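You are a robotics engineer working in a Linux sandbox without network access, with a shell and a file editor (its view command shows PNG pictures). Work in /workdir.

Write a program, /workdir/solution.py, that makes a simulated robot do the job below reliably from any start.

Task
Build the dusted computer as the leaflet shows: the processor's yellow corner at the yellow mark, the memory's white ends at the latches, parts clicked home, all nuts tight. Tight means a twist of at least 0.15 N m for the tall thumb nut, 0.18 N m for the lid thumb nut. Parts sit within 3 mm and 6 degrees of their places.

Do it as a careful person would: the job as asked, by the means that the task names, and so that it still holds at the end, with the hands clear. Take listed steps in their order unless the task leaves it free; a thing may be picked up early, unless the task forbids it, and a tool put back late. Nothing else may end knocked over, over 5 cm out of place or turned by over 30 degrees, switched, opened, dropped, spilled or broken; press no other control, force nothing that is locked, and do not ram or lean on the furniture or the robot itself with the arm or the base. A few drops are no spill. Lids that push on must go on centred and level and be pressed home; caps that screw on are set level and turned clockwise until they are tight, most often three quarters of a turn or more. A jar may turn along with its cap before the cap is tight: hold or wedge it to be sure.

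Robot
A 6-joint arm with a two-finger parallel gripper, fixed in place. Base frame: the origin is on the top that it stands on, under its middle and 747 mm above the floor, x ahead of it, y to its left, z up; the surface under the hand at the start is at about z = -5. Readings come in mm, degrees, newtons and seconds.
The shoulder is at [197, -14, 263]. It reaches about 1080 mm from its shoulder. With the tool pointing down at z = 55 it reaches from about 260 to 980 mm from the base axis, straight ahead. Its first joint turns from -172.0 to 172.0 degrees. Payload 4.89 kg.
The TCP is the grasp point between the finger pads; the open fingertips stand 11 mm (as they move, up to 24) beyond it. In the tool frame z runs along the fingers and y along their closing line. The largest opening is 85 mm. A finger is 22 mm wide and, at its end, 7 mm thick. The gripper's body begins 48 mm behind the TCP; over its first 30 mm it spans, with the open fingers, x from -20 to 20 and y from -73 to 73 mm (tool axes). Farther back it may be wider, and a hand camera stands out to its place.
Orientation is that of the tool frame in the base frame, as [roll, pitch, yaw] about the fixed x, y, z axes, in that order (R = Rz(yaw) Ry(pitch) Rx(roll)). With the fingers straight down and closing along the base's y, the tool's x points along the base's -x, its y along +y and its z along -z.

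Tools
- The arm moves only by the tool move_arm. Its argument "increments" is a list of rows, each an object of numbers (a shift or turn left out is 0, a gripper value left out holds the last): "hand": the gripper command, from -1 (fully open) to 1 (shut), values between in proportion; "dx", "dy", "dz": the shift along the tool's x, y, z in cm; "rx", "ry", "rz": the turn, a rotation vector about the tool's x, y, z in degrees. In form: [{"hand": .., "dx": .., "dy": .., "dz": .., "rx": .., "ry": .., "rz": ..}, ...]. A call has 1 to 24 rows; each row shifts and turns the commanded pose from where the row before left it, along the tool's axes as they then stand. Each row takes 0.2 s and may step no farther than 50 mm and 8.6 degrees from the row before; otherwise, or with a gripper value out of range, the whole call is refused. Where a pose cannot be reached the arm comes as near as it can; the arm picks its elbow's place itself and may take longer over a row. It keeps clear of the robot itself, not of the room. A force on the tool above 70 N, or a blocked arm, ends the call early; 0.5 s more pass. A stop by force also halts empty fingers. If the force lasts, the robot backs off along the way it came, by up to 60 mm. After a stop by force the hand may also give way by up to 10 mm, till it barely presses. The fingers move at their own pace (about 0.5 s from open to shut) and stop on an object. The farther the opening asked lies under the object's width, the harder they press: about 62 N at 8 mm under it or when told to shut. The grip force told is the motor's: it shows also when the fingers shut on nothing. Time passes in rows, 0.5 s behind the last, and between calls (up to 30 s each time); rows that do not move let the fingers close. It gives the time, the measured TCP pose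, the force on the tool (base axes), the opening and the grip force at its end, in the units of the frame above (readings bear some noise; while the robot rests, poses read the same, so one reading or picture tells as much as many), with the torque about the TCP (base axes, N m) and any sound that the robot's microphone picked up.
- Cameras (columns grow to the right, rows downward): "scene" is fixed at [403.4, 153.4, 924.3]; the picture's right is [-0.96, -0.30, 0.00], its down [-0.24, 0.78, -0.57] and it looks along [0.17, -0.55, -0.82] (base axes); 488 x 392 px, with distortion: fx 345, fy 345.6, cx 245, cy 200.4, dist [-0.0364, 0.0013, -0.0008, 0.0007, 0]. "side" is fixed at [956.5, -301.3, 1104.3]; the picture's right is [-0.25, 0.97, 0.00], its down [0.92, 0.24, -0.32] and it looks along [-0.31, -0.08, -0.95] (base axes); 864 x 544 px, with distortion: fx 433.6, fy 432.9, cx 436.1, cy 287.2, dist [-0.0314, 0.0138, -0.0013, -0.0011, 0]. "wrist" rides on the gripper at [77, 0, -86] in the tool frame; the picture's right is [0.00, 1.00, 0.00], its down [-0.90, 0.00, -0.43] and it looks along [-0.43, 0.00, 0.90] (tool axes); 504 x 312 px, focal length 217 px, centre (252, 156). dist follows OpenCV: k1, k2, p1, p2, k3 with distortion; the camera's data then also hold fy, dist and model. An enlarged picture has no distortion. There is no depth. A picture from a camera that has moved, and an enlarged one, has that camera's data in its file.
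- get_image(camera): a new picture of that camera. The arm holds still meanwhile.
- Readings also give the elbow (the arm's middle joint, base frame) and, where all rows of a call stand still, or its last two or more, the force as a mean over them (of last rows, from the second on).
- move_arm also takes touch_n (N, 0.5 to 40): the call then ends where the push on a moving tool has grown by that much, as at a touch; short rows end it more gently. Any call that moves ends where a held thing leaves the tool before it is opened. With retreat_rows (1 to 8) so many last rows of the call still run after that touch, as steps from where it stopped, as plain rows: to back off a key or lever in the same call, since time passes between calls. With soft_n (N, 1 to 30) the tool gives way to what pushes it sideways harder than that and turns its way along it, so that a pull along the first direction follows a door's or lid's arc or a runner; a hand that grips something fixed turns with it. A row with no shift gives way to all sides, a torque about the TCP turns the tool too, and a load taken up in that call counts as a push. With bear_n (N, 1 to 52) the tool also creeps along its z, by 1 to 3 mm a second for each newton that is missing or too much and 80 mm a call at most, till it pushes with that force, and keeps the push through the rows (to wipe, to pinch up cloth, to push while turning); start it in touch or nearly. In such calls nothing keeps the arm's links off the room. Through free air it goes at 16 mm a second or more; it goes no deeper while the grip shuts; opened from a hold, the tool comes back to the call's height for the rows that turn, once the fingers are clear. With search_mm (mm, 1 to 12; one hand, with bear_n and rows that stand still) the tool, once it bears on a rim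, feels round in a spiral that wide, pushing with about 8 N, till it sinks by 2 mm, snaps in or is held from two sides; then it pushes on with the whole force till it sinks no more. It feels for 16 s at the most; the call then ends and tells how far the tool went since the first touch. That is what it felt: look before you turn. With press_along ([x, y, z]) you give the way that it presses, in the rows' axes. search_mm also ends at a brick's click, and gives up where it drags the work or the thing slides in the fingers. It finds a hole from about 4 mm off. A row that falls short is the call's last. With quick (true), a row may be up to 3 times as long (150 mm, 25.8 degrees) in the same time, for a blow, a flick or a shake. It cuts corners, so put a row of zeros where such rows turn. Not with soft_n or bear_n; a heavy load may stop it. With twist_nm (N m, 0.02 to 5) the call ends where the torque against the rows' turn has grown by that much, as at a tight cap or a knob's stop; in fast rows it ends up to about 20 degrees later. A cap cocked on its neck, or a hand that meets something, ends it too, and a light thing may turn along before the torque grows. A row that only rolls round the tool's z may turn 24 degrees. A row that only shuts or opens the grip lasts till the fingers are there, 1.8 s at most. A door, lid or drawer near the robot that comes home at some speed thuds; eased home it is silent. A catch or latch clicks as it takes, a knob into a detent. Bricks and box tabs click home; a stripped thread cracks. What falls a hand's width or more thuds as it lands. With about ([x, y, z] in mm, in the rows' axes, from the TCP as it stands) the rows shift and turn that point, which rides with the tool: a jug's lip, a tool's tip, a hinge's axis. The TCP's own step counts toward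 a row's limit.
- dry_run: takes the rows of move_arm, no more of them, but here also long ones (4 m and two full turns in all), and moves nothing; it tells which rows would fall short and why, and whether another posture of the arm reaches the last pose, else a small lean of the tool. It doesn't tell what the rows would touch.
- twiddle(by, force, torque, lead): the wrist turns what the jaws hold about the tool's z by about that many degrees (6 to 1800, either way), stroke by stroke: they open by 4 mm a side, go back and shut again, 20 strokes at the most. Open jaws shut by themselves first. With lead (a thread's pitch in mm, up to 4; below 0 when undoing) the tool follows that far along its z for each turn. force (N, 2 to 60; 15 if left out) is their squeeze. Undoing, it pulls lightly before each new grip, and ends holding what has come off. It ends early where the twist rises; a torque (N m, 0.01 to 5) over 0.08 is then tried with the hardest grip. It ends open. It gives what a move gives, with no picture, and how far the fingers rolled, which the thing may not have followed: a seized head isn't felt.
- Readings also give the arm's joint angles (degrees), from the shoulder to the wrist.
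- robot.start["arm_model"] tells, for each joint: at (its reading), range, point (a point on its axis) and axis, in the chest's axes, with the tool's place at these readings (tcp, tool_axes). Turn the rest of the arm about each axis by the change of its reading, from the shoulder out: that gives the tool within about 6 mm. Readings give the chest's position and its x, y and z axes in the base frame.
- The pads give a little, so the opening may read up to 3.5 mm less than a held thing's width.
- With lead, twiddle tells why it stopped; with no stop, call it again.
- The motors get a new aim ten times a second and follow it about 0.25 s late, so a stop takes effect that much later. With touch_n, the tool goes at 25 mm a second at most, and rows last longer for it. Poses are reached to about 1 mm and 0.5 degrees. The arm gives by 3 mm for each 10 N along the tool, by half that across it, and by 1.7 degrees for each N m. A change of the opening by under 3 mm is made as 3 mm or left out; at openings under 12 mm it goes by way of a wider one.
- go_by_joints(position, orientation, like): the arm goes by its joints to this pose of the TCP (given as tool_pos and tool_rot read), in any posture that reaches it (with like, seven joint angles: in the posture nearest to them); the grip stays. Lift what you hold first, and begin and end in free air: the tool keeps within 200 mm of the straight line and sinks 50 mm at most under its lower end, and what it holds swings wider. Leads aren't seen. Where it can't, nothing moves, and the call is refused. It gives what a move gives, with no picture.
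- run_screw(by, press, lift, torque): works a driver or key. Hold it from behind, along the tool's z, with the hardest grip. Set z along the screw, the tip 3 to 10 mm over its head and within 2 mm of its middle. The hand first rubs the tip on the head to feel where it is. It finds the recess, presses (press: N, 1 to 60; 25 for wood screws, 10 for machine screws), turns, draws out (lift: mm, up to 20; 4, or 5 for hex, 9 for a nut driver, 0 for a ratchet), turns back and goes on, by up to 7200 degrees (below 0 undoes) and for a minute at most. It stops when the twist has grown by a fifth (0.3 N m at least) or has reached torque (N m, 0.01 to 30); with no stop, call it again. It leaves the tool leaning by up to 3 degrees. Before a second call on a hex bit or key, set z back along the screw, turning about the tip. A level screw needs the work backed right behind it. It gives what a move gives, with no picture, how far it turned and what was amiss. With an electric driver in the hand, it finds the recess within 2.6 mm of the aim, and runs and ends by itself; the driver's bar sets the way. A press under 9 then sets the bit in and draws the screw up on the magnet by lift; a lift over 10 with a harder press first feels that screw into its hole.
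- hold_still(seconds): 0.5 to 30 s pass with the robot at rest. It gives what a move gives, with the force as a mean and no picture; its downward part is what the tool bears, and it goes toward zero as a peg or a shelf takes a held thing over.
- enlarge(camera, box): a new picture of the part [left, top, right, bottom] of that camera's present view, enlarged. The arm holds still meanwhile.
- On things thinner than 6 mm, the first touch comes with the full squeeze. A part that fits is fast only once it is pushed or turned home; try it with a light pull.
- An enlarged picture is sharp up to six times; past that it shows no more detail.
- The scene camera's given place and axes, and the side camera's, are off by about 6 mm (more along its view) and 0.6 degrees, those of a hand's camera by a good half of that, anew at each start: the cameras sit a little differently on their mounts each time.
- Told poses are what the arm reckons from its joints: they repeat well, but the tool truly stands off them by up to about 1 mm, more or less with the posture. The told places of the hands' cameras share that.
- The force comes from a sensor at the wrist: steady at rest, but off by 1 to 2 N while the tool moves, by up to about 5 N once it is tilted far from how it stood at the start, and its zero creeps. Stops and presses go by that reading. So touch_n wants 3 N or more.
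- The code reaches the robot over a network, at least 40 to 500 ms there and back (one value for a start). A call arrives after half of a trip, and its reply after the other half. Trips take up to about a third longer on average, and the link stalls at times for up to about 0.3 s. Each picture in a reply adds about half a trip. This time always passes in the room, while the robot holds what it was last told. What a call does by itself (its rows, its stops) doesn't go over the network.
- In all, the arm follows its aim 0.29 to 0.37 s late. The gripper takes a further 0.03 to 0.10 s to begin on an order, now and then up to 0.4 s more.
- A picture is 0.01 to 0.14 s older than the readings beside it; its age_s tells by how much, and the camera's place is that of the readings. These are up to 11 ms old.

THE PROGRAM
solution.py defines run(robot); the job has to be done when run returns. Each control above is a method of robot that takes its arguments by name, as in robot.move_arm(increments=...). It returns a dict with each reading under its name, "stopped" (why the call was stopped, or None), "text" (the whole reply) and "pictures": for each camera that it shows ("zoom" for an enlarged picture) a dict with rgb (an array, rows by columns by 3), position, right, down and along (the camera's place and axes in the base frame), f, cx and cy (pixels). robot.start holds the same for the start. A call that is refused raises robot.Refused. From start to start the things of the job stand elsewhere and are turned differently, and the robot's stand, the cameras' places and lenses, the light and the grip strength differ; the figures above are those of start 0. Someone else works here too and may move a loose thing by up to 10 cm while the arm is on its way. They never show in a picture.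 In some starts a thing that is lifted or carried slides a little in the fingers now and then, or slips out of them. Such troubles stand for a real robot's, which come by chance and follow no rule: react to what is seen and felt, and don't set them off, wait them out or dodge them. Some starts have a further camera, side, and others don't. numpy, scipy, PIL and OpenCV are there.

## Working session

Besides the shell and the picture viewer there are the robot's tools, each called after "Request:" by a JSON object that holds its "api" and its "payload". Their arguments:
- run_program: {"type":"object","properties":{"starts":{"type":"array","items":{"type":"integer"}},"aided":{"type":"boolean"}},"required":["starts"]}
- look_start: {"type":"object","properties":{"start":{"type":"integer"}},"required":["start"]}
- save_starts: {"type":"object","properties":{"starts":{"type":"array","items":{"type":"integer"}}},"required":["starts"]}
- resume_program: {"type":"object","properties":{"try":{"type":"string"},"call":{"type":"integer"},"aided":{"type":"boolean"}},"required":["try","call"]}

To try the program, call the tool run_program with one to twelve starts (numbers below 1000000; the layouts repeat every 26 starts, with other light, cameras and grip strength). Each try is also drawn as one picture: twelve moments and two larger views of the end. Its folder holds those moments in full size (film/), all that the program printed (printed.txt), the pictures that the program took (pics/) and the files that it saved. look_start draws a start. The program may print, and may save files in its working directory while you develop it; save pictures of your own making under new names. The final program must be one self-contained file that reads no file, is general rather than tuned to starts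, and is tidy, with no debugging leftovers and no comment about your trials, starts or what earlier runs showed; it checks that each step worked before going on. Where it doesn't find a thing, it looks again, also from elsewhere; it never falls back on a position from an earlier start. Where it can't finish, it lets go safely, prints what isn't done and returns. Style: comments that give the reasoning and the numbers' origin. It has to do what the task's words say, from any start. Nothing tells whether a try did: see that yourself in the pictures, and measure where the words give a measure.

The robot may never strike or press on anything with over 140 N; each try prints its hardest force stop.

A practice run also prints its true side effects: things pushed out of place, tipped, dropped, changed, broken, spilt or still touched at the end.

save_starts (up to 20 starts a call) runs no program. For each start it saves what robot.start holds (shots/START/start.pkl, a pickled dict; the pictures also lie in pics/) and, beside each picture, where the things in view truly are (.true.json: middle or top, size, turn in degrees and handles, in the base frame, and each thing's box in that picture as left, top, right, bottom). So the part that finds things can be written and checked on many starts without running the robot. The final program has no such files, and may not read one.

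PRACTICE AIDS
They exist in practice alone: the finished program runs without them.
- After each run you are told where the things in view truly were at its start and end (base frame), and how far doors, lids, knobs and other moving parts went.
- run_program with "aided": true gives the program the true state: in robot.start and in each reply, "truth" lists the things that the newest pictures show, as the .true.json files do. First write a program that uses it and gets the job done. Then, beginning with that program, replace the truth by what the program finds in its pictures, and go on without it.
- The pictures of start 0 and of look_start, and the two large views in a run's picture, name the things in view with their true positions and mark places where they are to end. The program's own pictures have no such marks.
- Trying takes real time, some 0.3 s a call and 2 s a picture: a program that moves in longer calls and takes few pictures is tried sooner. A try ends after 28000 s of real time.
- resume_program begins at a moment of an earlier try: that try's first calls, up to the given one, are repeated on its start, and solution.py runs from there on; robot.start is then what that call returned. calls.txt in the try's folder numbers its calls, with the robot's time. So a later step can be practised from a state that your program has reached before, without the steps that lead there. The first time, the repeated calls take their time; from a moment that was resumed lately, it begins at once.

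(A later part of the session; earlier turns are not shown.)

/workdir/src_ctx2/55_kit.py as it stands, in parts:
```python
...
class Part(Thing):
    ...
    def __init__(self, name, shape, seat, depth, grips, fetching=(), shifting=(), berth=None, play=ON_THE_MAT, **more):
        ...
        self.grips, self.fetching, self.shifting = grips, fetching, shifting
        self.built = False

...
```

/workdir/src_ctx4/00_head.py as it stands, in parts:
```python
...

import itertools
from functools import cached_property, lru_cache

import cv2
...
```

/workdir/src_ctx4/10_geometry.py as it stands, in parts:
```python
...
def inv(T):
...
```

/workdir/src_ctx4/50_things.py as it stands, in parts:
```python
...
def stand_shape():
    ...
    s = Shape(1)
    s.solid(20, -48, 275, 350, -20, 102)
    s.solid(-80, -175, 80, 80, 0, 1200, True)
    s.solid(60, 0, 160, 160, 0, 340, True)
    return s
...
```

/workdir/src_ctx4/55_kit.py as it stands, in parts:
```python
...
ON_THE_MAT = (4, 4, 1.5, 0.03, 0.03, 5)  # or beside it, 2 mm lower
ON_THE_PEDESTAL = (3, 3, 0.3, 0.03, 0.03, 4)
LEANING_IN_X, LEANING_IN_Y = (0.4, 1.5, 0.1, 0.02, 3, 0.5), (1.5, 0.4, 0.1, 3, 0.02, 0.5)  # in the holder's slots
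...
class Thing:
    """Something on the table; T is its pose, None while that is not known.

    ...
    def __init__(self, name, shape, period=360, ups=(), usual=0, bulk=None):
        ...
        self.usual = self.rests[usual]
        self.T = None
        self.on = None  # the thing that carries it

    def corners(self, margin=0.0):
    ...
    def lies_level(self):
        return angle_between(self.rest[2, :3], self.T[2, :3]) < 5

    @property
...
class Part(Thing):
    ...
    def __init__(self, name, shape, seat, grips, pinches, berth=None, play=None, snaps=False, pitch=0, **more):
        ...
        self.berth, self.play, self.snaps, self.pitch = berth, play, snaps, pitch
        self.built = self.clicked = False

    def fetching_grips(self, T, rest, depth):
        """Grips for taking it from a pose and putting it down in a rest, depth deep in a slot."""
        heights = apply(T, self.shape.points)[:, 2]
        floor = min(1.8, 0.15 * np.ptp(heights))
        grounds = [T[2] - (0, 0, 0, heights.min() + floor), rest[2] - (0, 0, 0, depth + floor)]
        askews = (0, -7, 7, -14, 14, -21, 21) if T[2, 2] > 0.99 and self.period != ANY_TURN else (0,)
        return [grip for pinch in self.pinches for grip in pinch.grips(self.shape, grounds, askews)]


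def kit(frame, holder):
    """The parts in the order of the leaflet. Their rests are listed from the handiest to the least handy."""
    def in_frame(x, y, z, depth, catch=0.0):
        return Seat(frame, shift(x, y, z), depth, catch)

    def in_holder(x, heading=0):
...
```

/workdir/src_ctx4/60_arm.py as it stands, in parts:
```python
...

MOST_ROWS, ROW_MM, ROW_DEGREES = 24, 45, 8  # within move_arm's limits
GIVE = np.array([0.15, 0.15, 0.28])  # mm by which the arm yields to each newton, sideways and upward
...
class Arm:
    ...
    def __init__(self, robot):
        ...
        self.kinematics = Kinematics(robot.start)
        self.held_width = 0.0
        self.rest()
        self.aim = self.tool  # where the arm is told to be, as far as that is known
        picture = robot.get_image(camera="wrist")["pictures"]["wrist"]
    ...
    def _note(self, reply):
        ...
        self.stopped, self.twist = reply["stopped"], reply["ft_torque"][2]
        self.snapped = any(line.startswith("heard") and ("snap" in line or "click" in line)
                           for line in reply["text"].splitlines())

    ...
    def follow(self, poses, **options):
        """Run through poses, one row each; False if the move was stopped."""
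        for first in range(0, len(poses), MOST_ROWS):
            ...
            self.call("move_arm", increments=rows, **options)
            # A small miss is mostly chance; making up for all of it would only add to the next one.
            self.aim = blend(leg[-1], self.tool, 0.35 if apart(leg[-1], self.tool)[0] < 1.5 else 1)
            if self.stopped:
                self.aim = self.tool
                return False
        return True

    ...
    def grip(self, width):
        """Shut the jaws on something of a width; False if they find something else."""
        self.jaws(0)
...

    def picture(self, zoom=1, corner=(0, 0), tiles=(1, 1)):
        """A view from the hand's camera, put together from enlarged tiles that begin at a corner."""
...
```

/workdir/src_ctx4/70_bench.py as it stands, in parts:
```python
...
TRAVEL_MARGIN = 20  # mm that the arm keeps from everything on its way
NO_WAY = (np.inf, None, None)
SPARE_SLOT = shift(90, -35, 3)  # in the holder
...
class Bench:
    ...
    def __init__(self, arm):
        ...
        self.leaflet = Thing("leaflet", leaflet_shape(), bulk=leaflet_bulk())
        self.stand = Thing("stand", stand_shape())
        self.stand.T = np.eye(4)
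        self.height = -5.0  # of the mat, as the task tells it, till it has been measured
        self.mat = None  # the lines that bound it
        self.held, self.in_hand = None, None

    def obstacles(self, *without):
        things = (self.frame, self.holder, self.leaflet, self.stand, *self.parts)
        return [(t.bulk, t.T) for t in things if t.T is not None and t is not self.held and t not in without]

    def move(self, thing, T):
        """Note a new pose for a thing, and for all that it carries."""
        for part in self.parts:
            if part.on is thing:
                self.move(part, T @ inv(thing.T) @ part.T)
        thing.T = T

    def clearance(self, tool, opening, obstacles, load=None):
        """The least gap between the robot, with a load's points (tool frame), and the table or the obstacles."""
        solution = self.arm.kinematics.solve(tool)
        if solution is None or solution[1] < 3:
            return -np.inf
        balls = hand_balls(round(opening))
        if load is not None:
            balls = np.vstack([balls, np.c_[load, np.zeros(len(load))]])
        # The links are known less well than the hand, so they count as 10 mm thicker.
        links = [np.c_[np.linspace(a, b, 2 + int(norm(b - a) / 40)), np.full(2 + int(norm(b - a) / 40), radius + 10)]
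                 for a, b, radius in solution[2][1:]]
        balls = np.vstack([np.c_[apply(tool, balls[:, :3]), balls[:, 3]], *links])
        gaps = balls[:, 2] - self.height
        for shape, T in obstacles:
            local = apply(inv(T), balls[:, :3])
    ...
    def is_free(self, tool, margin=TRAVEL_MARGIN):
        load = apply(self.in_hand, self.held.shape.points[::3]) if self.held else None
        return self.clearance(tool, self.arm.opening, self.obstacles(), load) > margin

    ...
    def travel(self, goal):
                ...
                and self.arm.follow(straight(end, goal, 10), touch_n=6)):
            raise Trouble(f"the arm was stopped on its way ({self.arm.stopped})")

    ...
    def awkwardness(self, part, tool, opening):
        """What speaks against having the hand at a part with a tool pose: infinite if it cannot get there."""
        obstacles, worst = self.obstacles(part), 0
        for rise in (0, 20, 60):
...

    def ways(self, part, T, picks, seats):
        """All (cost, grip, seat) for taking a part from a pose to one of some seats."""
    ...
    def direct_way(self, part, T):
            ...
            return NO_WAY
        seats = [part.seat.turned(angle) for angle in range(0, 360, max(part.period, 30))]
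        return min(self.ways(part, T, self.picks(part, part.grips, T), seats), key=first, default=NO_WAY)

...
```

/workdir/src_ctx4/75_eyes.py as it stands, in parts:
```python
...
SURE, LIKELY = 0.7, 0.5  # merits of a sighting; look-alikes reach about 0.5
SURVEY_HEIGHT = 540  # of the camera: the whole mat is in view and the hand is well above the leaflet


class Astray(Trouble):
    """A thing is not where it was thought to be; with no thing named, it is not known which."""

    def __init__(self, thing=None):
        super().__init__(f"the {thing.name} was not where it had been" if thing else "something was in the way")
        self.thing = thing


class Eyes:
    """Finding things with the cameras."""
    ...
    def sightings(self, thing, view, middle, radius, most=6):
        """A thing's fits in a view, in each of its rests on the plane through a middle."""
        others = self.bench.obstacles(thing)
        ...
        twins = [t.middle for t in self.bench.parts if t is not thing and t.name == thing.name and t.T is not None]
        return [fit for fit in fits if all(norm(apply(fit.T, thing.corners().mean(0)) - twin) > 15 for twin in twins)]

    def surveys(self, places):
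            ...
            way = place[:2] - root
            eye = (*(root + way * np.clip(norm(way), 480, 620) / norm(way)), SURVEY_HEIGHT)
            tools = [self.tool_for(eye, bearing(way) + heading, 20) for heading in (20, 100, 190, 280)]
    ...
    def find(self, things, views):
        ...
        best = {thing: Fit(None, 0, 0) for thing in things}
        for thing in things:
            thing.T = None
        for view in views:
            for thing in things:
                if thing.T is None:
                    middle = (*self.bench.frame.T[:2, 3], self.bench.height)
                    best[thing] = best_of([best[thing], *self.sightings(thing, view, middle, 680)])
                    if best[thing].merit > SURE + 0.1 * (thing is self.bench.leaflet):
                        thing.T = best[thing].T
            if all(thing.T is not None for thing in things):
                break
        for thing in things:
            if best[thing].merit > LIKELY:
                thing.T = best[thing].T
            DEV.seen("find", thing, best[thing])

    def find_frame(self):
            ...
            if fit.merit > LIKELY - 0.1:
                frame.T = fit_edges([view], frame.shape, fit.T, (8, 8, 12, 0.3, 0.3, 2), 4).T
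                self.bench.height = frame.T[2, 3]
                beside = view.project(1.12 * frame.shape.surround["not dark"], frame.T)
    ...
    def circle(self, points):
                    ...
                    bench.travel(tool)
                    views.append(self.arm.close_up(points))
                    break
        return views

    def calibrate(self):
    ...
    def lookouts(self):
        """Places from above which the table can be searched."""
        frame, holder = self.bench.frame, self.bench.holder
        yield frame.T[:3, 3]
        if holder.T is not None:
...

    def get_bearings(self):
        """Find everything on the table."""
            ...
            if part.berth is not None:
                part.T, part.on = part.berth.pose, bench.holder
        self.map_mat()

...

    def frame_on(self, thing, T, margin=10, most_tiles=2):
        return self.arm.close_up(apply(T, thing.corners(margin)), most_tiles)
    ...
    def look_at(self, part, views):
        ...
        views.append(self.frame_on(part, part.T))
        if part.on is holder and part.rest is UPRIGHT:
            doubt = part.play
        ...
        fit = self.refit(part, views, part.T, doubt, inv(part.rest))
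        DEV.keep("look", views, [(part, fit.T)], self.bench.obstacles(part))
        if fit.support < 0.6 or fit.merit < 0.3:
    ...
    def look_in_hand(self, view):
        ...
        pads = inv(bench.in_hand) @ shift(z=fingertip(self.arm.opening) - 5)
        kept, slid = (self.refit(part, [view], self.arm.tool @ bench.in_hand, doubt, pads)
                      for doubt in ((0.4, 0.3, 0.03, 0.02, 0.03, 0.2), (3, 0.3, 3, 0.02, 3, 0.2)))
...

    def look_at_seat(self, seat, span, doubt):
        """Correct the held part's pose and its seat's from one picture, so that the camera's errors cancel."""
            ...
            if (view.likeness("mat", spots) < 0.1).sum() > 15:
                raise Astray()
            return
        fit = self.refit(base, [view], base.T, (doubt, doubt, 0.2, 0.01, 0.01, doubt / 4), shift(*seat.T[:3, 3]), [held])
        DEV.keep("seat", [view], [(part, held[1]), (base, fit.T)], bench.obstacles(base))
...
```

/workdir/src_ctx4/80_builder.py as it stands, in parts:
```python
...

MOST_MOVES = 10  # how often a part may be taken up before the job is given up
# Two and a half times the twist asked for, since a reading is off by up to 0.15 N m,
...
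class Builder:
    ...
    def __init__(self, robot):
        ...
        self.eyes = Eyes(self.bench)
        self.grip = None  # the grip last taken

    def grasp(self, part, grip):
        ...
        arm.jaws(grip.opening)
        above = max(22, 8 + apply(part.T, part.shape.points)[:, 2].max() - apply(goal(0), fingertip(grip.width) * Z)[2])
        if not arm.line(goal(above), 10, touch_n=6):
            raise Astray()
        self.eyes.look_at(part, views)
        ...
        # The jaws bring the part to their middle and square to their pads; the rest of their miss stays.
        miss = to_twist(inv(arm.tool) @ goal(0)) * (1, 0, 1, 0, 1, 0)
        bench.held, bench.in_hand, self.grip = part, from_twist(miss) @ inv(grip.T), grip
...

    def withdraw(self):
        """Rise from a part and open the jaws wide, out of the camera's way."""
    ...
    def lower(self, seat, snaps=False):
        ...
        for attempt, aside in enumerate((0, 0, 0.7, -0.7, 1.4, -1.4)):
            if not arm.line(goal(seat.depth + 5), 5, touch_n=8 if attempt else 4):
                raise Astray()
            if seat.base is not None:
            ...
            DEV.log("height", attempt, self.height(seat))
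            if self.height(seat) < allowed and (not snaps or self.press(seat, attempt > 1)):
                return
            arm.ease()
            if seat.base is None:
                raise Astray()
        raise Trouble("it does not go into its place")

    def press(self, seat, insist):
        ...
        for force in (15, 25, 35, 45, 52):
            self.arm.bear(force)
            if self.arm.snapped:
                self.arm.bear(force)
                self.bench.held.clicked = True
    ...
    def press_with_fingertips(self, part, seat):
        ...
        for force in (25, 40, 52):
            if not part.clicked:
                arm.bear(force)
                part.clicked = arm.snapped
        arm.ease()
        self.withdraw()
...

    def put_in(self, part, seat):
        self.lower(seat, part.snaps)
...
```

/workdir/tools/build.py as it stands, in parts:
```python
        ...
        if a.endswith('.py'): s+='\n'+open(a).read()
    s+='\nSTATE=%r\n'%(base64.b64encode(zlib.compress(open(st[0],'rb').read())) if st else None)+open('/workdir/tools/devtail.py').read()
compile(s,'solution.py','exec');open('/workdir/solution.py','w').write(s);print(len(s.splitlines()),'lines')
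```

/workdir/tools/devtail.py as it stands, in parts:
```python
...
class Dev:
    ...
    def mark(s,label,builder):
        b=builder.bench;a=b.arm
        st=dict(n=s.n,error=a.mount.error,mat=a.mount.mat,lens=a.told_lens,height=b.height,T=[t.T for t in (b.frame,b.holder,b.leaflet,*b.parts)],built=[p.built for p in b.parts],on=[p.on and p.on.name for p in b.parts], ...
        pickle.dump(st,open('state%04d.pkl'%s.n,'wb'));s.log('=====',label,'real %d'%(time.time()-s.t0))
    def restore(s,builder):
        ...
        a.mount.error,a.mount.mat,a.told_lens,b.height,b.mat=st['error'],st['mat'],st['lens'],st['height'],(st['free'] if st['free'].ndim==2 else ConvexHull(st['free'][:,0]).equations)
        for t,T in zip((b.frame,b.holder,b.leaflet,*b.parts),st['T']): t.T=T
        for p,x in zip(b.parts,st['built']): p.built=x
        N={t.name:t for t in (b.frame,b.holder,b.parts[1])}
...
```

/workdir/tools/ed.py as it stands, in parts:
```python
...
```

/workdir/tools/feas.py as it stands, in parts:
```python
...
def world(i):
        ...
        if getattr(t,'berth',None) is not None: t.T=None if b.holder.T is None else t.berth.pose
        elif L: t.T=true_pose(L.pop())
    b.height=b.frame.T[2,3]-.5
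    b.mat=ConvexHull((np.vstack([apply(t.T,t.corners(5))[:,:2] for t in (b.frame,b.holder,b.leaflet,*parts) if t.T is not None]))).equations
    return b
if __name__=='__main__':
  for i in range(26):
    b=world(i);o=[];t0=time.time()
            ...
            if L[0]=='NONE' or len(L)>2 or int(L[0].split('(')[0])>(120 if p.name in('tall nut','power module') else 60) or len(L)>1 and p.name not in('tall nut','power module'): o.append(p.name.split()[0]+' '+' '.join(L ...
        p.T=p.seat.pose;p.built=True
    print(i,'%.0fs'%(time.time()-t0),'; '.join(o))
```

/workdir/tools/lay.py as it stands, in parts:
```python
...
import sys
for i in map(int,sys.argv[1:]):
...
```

View /workdir/start0/pics/000_side.png

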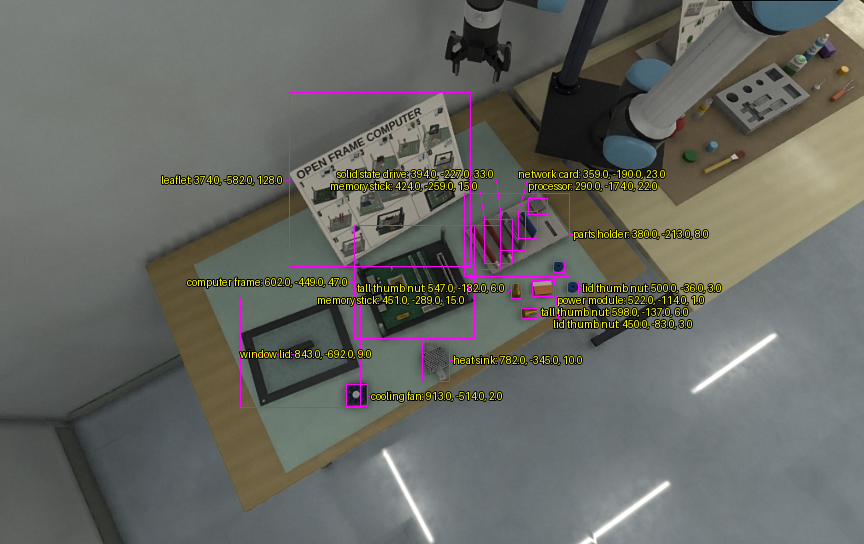

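```bash
cd /workdir && cat > /tmp/e.py <<'EOF'
exec(open('/workdir/tools/ed.py').read())
sub('00','import itertools\n','import itertools\nfrom contextlib import suppress\n')
sub('50','''    s.solid(20, -48, 275, 350, -20, 102)
    s.solid(-80, -175, 80, 80, 0, 1200, True)
    s.solid(60, 0, 160, 160, 0, 340, True)''','''    s.solid(20, -48, 295, 370, -20, 112)
    s.solid(-80, -175, 40, 40, 0, 1200, True)
    s.solid(60, 0, 140, 140, 0, 340, True)''')
sub('55','''ON_THE_PEDESTAL =''','''AS_FOUND, AS_PUT_DOWN = (1.5, 1.5, 0.5, 1, 1, 1.5), (2, 2, 0.5, 3, 3, 3)
ON_THE_PEDESTAL =''',
'''"""Something on the table; T is its pose, None while that is not known.''','''"""Something on the table; T is the pose in which it was last seen.''',
'''        self.T = None
        self.on = None  # the thing that carries it
''','''        self.T, self.missing, self.doubt = None, True, ON_THE_MAT
        self.on = None  # the thing that carries it
''',
'''self.T[2, :3]) < 5
''','''self.T[2, :3]) < (2.5 if self.doubt is AS_FOUND else 5)
''',
'''        self.built = self.clicked = False
''','''        self.built = self.clicked = False

    @property
    def seats(self):
        """Its seat in each turn in which it fits."""
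        return [self.seat.turned(angle) for angle in range(0, 360, max(self.period, 30))]

    def seat_reached(self):
        """The seat that it is in, or only has to be pressed or turned into; else None."""
        for seat in self.seats:
            miss = to_twist(inv(seat.pose) @ self.T)
            if (norm(miss[:2]) < 2 and miss[2] < seat.catch + 2 and norm(miss[3:5]) < 6
                    and abs(miss[5]) < (16 if self.period == ANY_TURN else 5)):
                return seat
        return None
''')
sub('60','''        self.snapped = any(line.startswith("heard") and ("snap" in line or "click" in line)
                           for line in reply["text"].splitlines())''','''        self.snapped |= any(line.startswith("heard") and ("snap" in line or "click" in line)
                            for line in reply["text"].splitlines())''',
'''        self.held_width = 0.0
        self.rest()''','''        self.held_width = 0.0
        self.snapped = False  # stays set from the sound of a part going home till it is cleared
        self.rest()''',
'''            # A small miss is mostly chance; making up for all of it would only add to the next one.
            self.aim = blend(leg[-1], self.tool, 0.35 if apart(leg[-1], self.tool)[0] < 1.5 else 1)
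            if self.stopped:
                self.aim = self.tool
                return False
''','''            miss = apart(leg[-1], self.tool)[0]
            if self.stopped or miss > 8:
                self.aim = self.tool
                return False
            # A small miss is mostly chance; making up for all of it would only add to the next one.
            self.aim = blend(leg[-1], self.tool, 0.35 if miss < 1.5 else 1)
''','False if the move was stopped.','False if the move was stopped or fell short.',
('''        """Shut the jaws on something''','    def picture'),'''        """Shut the jaws on something of a width; if they find something else, open them again and give False."""
        opening = self.opening
        self.jaws(0)
        if -3.5 < self.opening - width < 1.5:
            self.held_width = self.opening
        else:
            self.jaws(opening)
        return self.held_width > 0

''')
sub('70','''NO_WAY =''','''UNSEEN_HEIGHT = 40  # of a loose part, which someone may have put anywhere
MOST_BEND = 153  # of the elbow; beyond it the wrist meets the shoulder
LEAST_GAP = 0.3  # between the fingers and what lies beside a part
NO_WAY =''',
'''        self.stand = Thing("stand", stand_shape())
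        self.stand.T = np.eye(4)
''','''        self.stand = stand_shape()
''',
('''        self.held, self.in_hand = None, None''','    def clearance'),'''        self.held, self.in_hand = None, None
        self.mishaps = []  # tool poses at which a step has failed

    def obstacles(self, *without):
        things = (self.frame, self.holder, self.leaflet, *self.parts)
        return [(t.bulk, t.T) for t in things if not t.missing and t is not self.held and t not in without]

    def load(self, thing):
        """A thing and all that it carries."""
        return [thing, *(t for part in self.parts if part.on is thing for t in self.load(part))]

    def move(self, thing, T):
        """Note a new pose for a thing, and for all that it carries."""
        for part in self.load(thing)[1:]:
            part.T = T @ inv(thing.T) @ part.T
        thing.T, thing.missing = T, False

    def carrier(self, part):
        """The frame or the holder if a part lies on it, else None."""
        for base in (self.frame, self.holder):
            if (abs(apply(inv(base.T), part.middle)) < base.corners()[-1])[:2].all():
                return base
        return None

''',
'def clearance(self, tool, opening, obstacles, load=None):','def clearance(self, tool, opening, obstacles, load=None, floor=0):',
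'if solution is None or solution[1] < 3:','if solution is None or solution[1] < 3 or solution[0][3] > MOST_BEND:',
'''        gaps = balls[:, 2] - self.height
''','''        if (self.stand.distance(balls[:, :3]) < balls[:, 3]).any():
            return -np.inf
        gaps = balls[:, 2] - self.height - floor
''',
'self.obstacles(), load) > margin','self.obstacles(), load, UNSEEN_HEIGHT) > margin',
'''raise Trouble(f"the arm was stopped on its way ({self.arm.stopped})")''','''raise Trouble("the arm was stopped on its way")''',
('''        obstacles, worst = self.obstacles(part), 0''','    def ways('),'''        obstacles, tightness, strain = self.obstacles(part), 0, 0
        for rise in (2.5, 9, 25, 60):
            gap = self.clearance(shift(z=rise) @ tool, opening, obstacles)
            if gap < LEAST_GAP:
                return np.inf
            joints, spare, _ = self.arm.kinematics.solve(shift(z=rise) @ tool)
            tightness += 1.5 * max(0, min(rise, 8) - gap) ** 1.5 + 50 * (gap < 1.5)
            strain = max(strain, max(0, 20 - spare) + max(0, abs(joints[6]) - 150) / 2)
        mishaps = sum(np.less(apart(tool, mishap), (15, 20)).all() for mishap in self.mishaps)
        return tightness + strain + leaning_cost(tool) + 40 * mishaps

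    def picks(self, part, choice, T, rest=UPRIGHT):
        """Six grips, turned differently, for taking a part from a pose to a rest, as (cost, grip), best first."""
        def least_cost(grip):
            return grip.cost + leaning_cost(T @ grip.T) + leaning_cost(rest @ grip.T)

        picks = []
        for grip in sorted(choice, key=least_cost):
            alike = [pick for pick in picks if apart(grip.coming, pick[1].coming)[1] < 4]
            if least_cost(grip) < min(map(first, alike + picks[5:]), default=np.inf) - 2:
                cost = grip.cost + self.awkwardness(part, T @ grip.coming, grip.opening) + leaning_cost(rest @ grip.T)
                if cost < min(map(first, alike), default=np.inf):
                    picks = sorted([(cost, grip), *(pick for pick in picks if pick not in alike)], key=first)[:6]
        return [(cost - leaning_cost(rest @ grip.T), grip) for cost, grip in picks]

''',
'''        seats = [part.seat.turned(angle) for angle in range(0, 360, max(part.period, 30))]
        return min(self.ways(part, T, self.picks(part, part.grips, T), seats), key=first, default=NO_WAY)''',
'''        return min(self.ways(part, T, self.picks(part, part.grips, T), part.seats), key=first, default=NO_WAY)''')
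sub('/workdir/tools/feas.py',"        elif L: t.T=true_pose(L.pop())\n","        elif L: t.T=true_pose(L.pop())\n        t.missing=t.T is None\n","p.T=p.seat.pose;p.built=True","p.T=p.seat.pose;p.built=True;p.missing=False","for i in range(26):","for i in map(int,sys.argv[1:]):",'\'; \'.join(o))',"'; '.join(o),flush=True)")
EOF
python3 /tmp/e.py && export OMP_NUM_THREADS=1 OPENBLAS_NUM_THREADS=1 && (python3 tools/feas.py 0 1 2 3 4 5 6 7 8 9 10 11 12 > /tmp/a.txt 2>&1 & python3 tools/feas.py 13 14 15 16 17 18 19 20 21 22 23 24 25 > /tmp/b.txt 2>&1; wait; cat /tmp/a.txt /tmp/b.txt)
```

```text
0 5s memory 74; lid 62
1 5s memory 74; power 1(0:0>0) 91(16:35>55) 9; lid 146
2 6s heat 24(4:20>20) 4; memory 74; lid 116
3 9s heat 11(0:15>15) 1; memory 74; power 0(0:0>0) 97(12:25>65) 9; lid 2(0:5>5) 2
4 6s memory 81; lid 63; lid 5(0:10>10) 3
5 5s memory 76
6 6s memory 74; power 73(16:40>40) 89(17:45>45) 10; lid 2(0:5>5) 4
7 6s heat 124(40:45>45) 3; memory 78; lid 70
8 3s 
9 5s memory 74; lid 4(0:10>10) 3
10 5s memory 76; lid 9(0:15>15) 4
11 6s heat 22(0:20>20) 3; memory 77
12 5s memory 74; lid 1(0:5>5) 4
13 8s heat 9(0:15>15) 3; memory 78; power 1(0:0>0) 106(18:40>50) 10
14 4s heat 87; memory 74; lid 73
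15 6s heat 39(4:30>30) 1
16 4s memory 74
17 7s heat 50(4:30>30) 4; lid 43(0:35>35) 2; lid 1(0:5>5) 4
18 5s lid 2(0:5>5) 2
19 4s 
20 4s memory 78
21 4s memory 76
22 5s memory 74
23 4s memory 78
24 4s 
25 7s fan 125(52:40>40) 3; memory 76; lid 5(0:10>10) 4
```

```bash
cd /workdir && cat > /tmp/e.py <<'EOF'
exec(open('/workdir/tools/ed.py').read())
sub('75',
('class Astray','class Eyes'),'''class Astray(Trouble):
    """A thing is not where it was thought to be."""

    def __init__(self, thing):
        super().__init__(f"the {thing.name} was not where it should be")
        self.thing = thing


''',
('''        """A thing's fits in a view, in each''','        return [fit for fit in fits if all('),'''        """A thing's fits in a view, as it usually rests on the plane through a middle."""
        fits = sightings(view, thing.shape, thing.usual, thing.period if thing.usual is UPRIGHT else 360,
                         middle, radius, self.bench.obstacles(*self.bench.load(thing)), most)
        twins = [t.middle for t in self.bench.parts if t is not thing and t.name == thing.name and not t.missing]
''',
'np.clip(norm(way), 480, 620)','np.clip(norm(way), 450, 620)',
('''        for thing in things:
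            thing.T = None''','            DEV.seen("find", thing'),'''        for thing in things:
            thing.missing = True
        for view in views:
            for thing in things:
                if thing.missing:
                    middle = (*self.bench.frame.T[:2, 3], self.bench.height)
                    best[thing] = best_of([best[thing], *self.sightings(thing, view, middle, 680)])
                    if best[thing].merit > SURE + 0.1 * (thing is self.bench.leaflet):
                        self.bench.move(thing, best[thing].T)
            if not any(thing.missing for thing in things):
                break
        for thing in things:
            if best[thing].merit > LIKELY:
                self.bench.move(thing, best[thing].T)
''',
'''                frame.T = fit_edges([view], frame.shape, fit.T, (8, 8, 12, 0.3, 0.3, 2), 4).T
''','''                self.bench.move(frame, fit_edges([view], frame.shape, fit.T, (8, 8, 12, 0.3, 0.3, 2), 4).T)
''',
'''                    views.append(self.arm.close_up(points))
''','''                    views.append(self.arm.close_up(points))
                    if bench.held:
                        views[-1].blinds.append((bench.held.shape, self.arm.tool @ bench.in_hand))
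''',
('''        frame, holder = self.bench.frame, self.bench.holder
        yield''','    def get_bearings'),'''        yield self.bench.frame.T[:3, 3]
        if not self.bench.leaflet.missing:
            yield from apply(self.bench.leaflet.T, lattice((-330, 330), (-440, -170), (0,))[[0, 2, 3, 1]])

''',
'''            if thing.T is None:
                raise Trouble(f"the {thing.name} is nowhere''','''            if thing.missing:
                raise Trouble(f"the {thing.name} is nowhere''',
'''                part.T, part.on = part.berth.pose, bench.holder
''','''                bench.move(part, part.berth.pose)
                part.on, part.doubt = bench.holder, part.play
''',
'''    def frame_on(self''','''    def check(self, thing, views):
        """Correct a thing's pose by views from all sides, or note that it is missing."""
        bench, others = self.bench, self.bench.obstacles(thing)
        doubt = ANYHOW if thing in bench.parts else ON_THE_MAT
        fit = fit_edges(views, thing.shape, thing.T, doubt, 1, others, inv(thing.rest))
        DEV.seen("check", thing, fit)
        if fit.count > len(thing.shape.points) / 2:  # else too little of it shows
            if fit.support < 0.55:
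                thing.missing = True
            elif apart(fit.T, thing.T)[0] > 1:
                self.note(thing, fit.T)

    def note(self, thing, T):
        bench = self.bench
        if thing not in bench.parts:
            return bench.move(thing, flat(*T[:2, 3], thing.T[2, 3], bearing(T[:3, 0])))
        # A round part's rests are told with its x upward.
        bench.move(thing, T @ turn(Z, bearing(T[2, :3])) if thing.period == ANY_TURN else T)
        thing.built = thing.built and thing.seat_reached() is not None
        if not thing.built:
            thing.on, thing.doubt = bench.carrier(thing), AS_FOUND

    def take_stock(self, middle, radius, wanted):
        """Look at a place from all sides: check all that is loose there, and search for what is missing."""
        bench, middle = self.bench, np.array([*middle[:2], self.bench.height])
        views = self.circle(middle + lattice((-radius, radius), (-radius, radius), (0, 30)))
        DEV.keep("stock", views)
        DEV.mark("stock", None)
        loose = [part for part in bench.parts if not (part.built and (part.snaps or part.pitch))]
        near = [thing for thing in (bench.frame, bench.holder, *loose) if thing is not bench.held and (
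            thing is wanted or thing.T is not None and norm(thing.middle - middle) < radius + thing.shape.extent + 60)]
        for thing in near:
            if not thing.missing:
                self.check(thing, views)
            if thing.missing:
                hunches = [fit.T for view in views[:3] for fit in self.sightings(thing, view, middle, 1.5 * radius)[:1]]
                if thing in bench.parts:
                    hunches += [shift(z=rise) @ seat.pose for seat in (thing.seat, thing.berth) if seat
                                for rise in {0, seat.catch}]
                others = bench.obstacles(*bench.load(thing))
                top = max((apply(T, shape.points)[:, 2].max() for shape, T in others if shape.extent < 170), default=0)
                fit = locate(views, thing, [T for T in (*hunches, thing.T) if T is not None], others, bench,
                             max(top + 10, bench.height + 60))
                DEV.seen("locate", thing, fit)
                if fit.merit > LIKELY:
                    self.note(thing, fit.T)
                elif thing in bench.parts and thing.built:
                    thing.missing = False  # it is seen nowhere else, so it only shows badly

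    def seek(self, thing):
        """Search for a missing thing where it was, then in a wider circle, then all over the table."""
        places = [(thing.middle, radius) for radius in (NEAR, FAR)] if thing.T is not None else []
        for middle, radius in places + [(place, FAR) for place in self.lookouts()]:
            if thing.missing:
                self.take_stock(middle, radius, thing)
        if thing.missing:
            raise Hopeless(f"the {thing.name} is nowhere to be seen")

    def frame_on(self''',
('''        if part.on is holder and part.rest is UPRIGHT''','        DEV.keep("look"'),'''        fit = self.refit(part, views, part.T, part.doubt, inv(part.rest))
''',
('''        kept, slid = (self''','    def look_at_seat'),'''        best = Fit(self.arm.tool @ bench.in_hand, 0.44, 0)
        for doubt in ((0.4, 0.3, 0.03, 0.02, 0.03, 0.2), (3, 0.3, 3, 0.02, 3, 0.2), (6, 0.3, 6, 0.02, 10, 0.2)):
            fit = self.refit(part, [view], self.arm.tool @ bench.in_hand, doubt, pads)
            if fit.support > best.support + 0.06:
                best = fit
        bench.in_hand = inv(self.arm.tool) @ best.T

''',
'''                raise Astray()
''','''                raise Trouble("something lies where it was to be put down")
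''',
'''        fit = self.refit(base, [view], base.T, (doubt, doubt, 0.2, 0.01, 0.01, doubt / 4), shift(*seat.T[:3, 3]), [held])''',
'''        doubts = (doubt, doubt, 0.2, 0.01, 0.01, doubt / 4)
        fit = self.refit(base, [view], base.T, doubts, shift(*seat.T[:3, 3]), [held])''',
'SURVEY_HEIGHT =','NEAR, FAR = 120, 240  # how far round a place a search goes; someone may move a thing by 100 mm\nSURVEY_HEIGHT =')
sub('60','''MOST_ROWS,''','''class Hopeless(Trouble):
    """Trying again would not help."""


MOST_ROWS,''')
sub('80',
'MOST_MOVES = 10  # how often a part may be taken up before the job is given up','MOST_TRIES = 12  # at one part, before the job is given up',
'''        self.grip = None  # the grip last taken
''','''        self.grip, self.seat = None, None  # how the part in work is held, and where it is going
''',
'''        if not arm.line(goal(above), 10, touch_n=6):
            raise Astray()''','''        if not arm.line(goal(above), 10, touch_n=6):
            raise Trouble("the hand met something above it")''',
'''> 2:
            raise Astray()''','''> 2:
            raise Trouble("the fingers met something beside it")''',
'''        above = max(22, 8 + apply(part.T, part.shape.points)[:, 2].max() - apply(goal(0), fingertip(grip.width) * Z)[2])
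''','''        top, tips = apply(part.T, part.shape.points)[:, 2].max(), apply(goal(0), fingertip(grip.width) * Z)[2]
        above = max(22, top - tips + 8)
''',
('''        miss = to_twist(inv(arm.tool) @ goal(0))''','    def withdraw'),'''        miss = to_twist(inv(arm.tool) @ (part.T if part.doubt is AS_FOUND else part.lie) @ grip.coming)
        bench.held, bench.in_hand = part, from_twist(miss * (1, 0, 1, 0, 1, 0)) @ inv(grip.T)
        if not arm.rise(25, 5, touch_n=8):
            arm.line(goal(0), 2, touch_n=6)
            self.let_go()
            raise Trouble("it caught on something as it was lifted")
        part.on = None

    def let_go(self):
        arm, bench = self.arm, self.bench
        arm.ease()
        bench.held.T, bench.held = arm.tool @ bench.in_hand, None
        arm.jaws(self.grip.opening)

''',
'''touch_n=8 if attempt else 4):
                raise Astray()''','''touch_n=8 if attempt else 4):
                raise Trouble("it met something above its place")''',
'''            if self.height(seat) < allowed and (not snaps or self.press(seat, attempt > 1)):
''','''            if self.height(seat) < allowed and (not snaps or self.press(seat, attempt > 1)):
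''',
'''            if seat.base is None:
                raise Astray()
''','''            if seat.base is None:
                break
''',
'''                self.arm.bear(force)
                self.bench.held.clicked = True
''','''                self.arm.bear(force)
''',
'''            if not part.clicked:
                arm.bear(force)
                part.clicked = arm.snapped
''','''            if not arm.snapped:
                arm.bear(force)
''',
('    def put_in',None),'''    def fasten(self, part, seat):
        """Turn or press home a part that has reached its seat; False if it does not sit as it should then."""
        mate = next((other for other in self.bench.parts if other.name == part.name and other.built), None)
        if part.pitch:
            # The first nut of a pair is left 0.8 mm short for now, or it would cock what it holds.
            way = min((part.T - seat.pose)[2, 3], seat.catch) - 0.8
            self.screw(part, None if mate else way / part.pitch)
            self.withdraw()
        if part.snaps and not self.arm.snapped:
            self.press_with_fingertips(part, seat)
        if part.snaps and self.arm.snapped:
            part.T = seat.pose
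        elif not self.eyes.is_seated(part, seat):
            return False
        if part.pitch and mate:
            for nut in (mate, part):
                self.screw(nut)
                self.withdraw()
        part.built, part.on, self.arm.snapped = True, seat.base, False
        return True

    def deliver(self, part):
        """Take the held part to where it is going."""
        seat = self.seat
        for_good = seat.base is part.seat.base
        self.lower(seat, for_good and part.snaps)
        self.let_go()
        if not (for_good and part.pitch):
            self.withdraw()
        if not for_good:
            part.doubt = ON_THE_MAT if seat.base is None else part.play if part.rest is UPRIGHT else AS_PUT_DOWN
            part.T, part.on = part.lie, seat.base
        elif not self.fasten(part, seat):
            raise Astray(part)

    def put_away(self):
        """Put the held part down in a free place; failing that, let it go where it first touches."""
        arm, bench, part = self.arm, self.bench, self.bench.held
        rest = part.rests[part.rank(self.seat.pose)]
        for _, _, self.seat in bench.ways_down(part, arm.tool @ bench.in_hand, [(0, self.grip)], rest):
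            try:
                return self.deliver(part)
            except Trouble as trouble:
                if isinstance(trouble, Slip) or bench.held is None:
                    raise
                break
        arm.rise(bench.height - arm.tool[2, 3], 4, touch_n=4)
        self.let_go()
        raise Astray(part)

    def advance(self, part):
        """Build a part in, or else bring it one step nearer to that."""
        bench = self.bench
        if bench.held is None:
            seat = part.seat_reached()
            if seat and self.fasten(part, seat):
                return
            way = bench.direct_way(part, part.lie)
            cost, self.grip, self.seat = bench.way_round(part, part.lie) if way is NO_WAY else way
            if self.grip is None:
                raise Trouble("the hand cannot get at it")
            DEV.log("way", cost, self.grip.T, self.seat.T)
            self.arm.snapped = False
            self.grasp(part, self.grip)
        self.deliver(part)

    def take_note(self, trouble):
        """Note what a trouble tells of where things are."""
        bench = self.bench
        if isinstance(trouble, Slip) and bench.held:
            part, bench.held = bench.held, None
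            part.T, part.on, part.missing = self.arm.tool @ bench.in_hand, None, True
        elif isinstance(trouble, Astray):
            trouble.thing.missing = True
        else:
            bench.mishaps.append(self.arm.tool)

    def get_clear(self):
        """Free the fingers of anything but a carried part, and rise into free air."""
        arm, bench = self.arm, self.bench
        arm.ease()
        if bench.held is None and arm.held_width:
            arm.jaws(arm.held_width + 8)
        arm.line(bench.free_above(arm.aim), 8, touch_n=12)
        if bench.held is None and bench.is_free(arm.aim):
            arm.jaws(OPEN)

    def look_again(self, part, place):
        """After a trouble at a place, find out how things stand."""
        needed = (self.bench.frame, self.bench.holder, part.seat.base, part)
        if place is not None and not any(thing.missing for thing in needed):
            self.eyes.take_stock(place, NEAR, None)
        for thing in needed:
            if thing.missing:
                self.eyes.seek(thing)

    def build(self):
        """Work through the leaflet; after each trouble look how things stand, and go on from there."""
        bench, tries, place, second_try = self.bench, dict.fromkeys(self.bench.parts, 0), None, False
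        DEV.restore(self) or self.eyes.get_bearings()
        while part := bench.held or next((part for part in bench.parts if not part.built), None):
            DEV.mark(part.name, self)
            tries[part] += 1
            if tries[part] > MOST_TRIES:
                raise Hopeless(f"the {part.name} could not be built in")
            try:
                if place is not None:
                    self.get_clear()
                self.look_again(part, place)
                second_try = bench.held is not None and not second_try
                if bench.held and not (second_try and self.is_due(part)):
                    self.put_away()
                elif self.is_due(part):
                    self.advance(part)
                place = None
            except Hopeless:
                raise
            except Trouble as trouble:
                print(f"Trouble with the {part.name}: {trouble}.")
                DEV.log("TROUBLE", part.name, trouble)
                self.take_note(trouble)
                place = self.arm.tool[:3, 3]

    def is_due(self, part):
        return all(earlier.built for earlier in self.bench.parts[:self.bench.parts.index(part)])

    def leave(self):
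        """End with empty hands, well above the work."""
        with suppress(Trouble):
            if self.bench.held:
                self.put_away()
        with suppress(Trouble):
            self.bench.held = None
            self.get_clear()
            self.arm.rise(60, touch_n=8)


def run(robot):
    builder = Builder(robot)
    try:
        builder.build()
        print("The computer is built.")
    except Trouble as trouble:
        left = ", ".join(part.name for part in builder.bench.parts if not part.built)
        print(f"Stopped, because {trouble}. Not done: {left}.")
    finally:
        builder.leave()
''')
sub('55','self.built = self.clicked = False','self.built = False')
sub('/workdir/tools/devtail.py','b=builder.bench;a=b.arm\n        st=dict(','b=s.bench;a=b.arm\n        st=dict(missing=[t.missing for t in (b.frame,b.holder,b.leaflet,*b.parts)],doubt=[p.doubt for p in b.parts],',
"st['T']): t.T=T\n","st['T']): t.T=T;t.missing=T is None\n        for t,m in zip((b.frame,b.holder,b.leaflet,*b.parts),st.get('missing',())): t.missing=m\n        for p,d in zip(b.parts,st.get('doubt',())): p.doubt=AS_FOUND if d==AS_FOUND else d\n")
EOF
python3 /tmp/e.py && python3 tools/build.py
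```

```text
2283 lines
```

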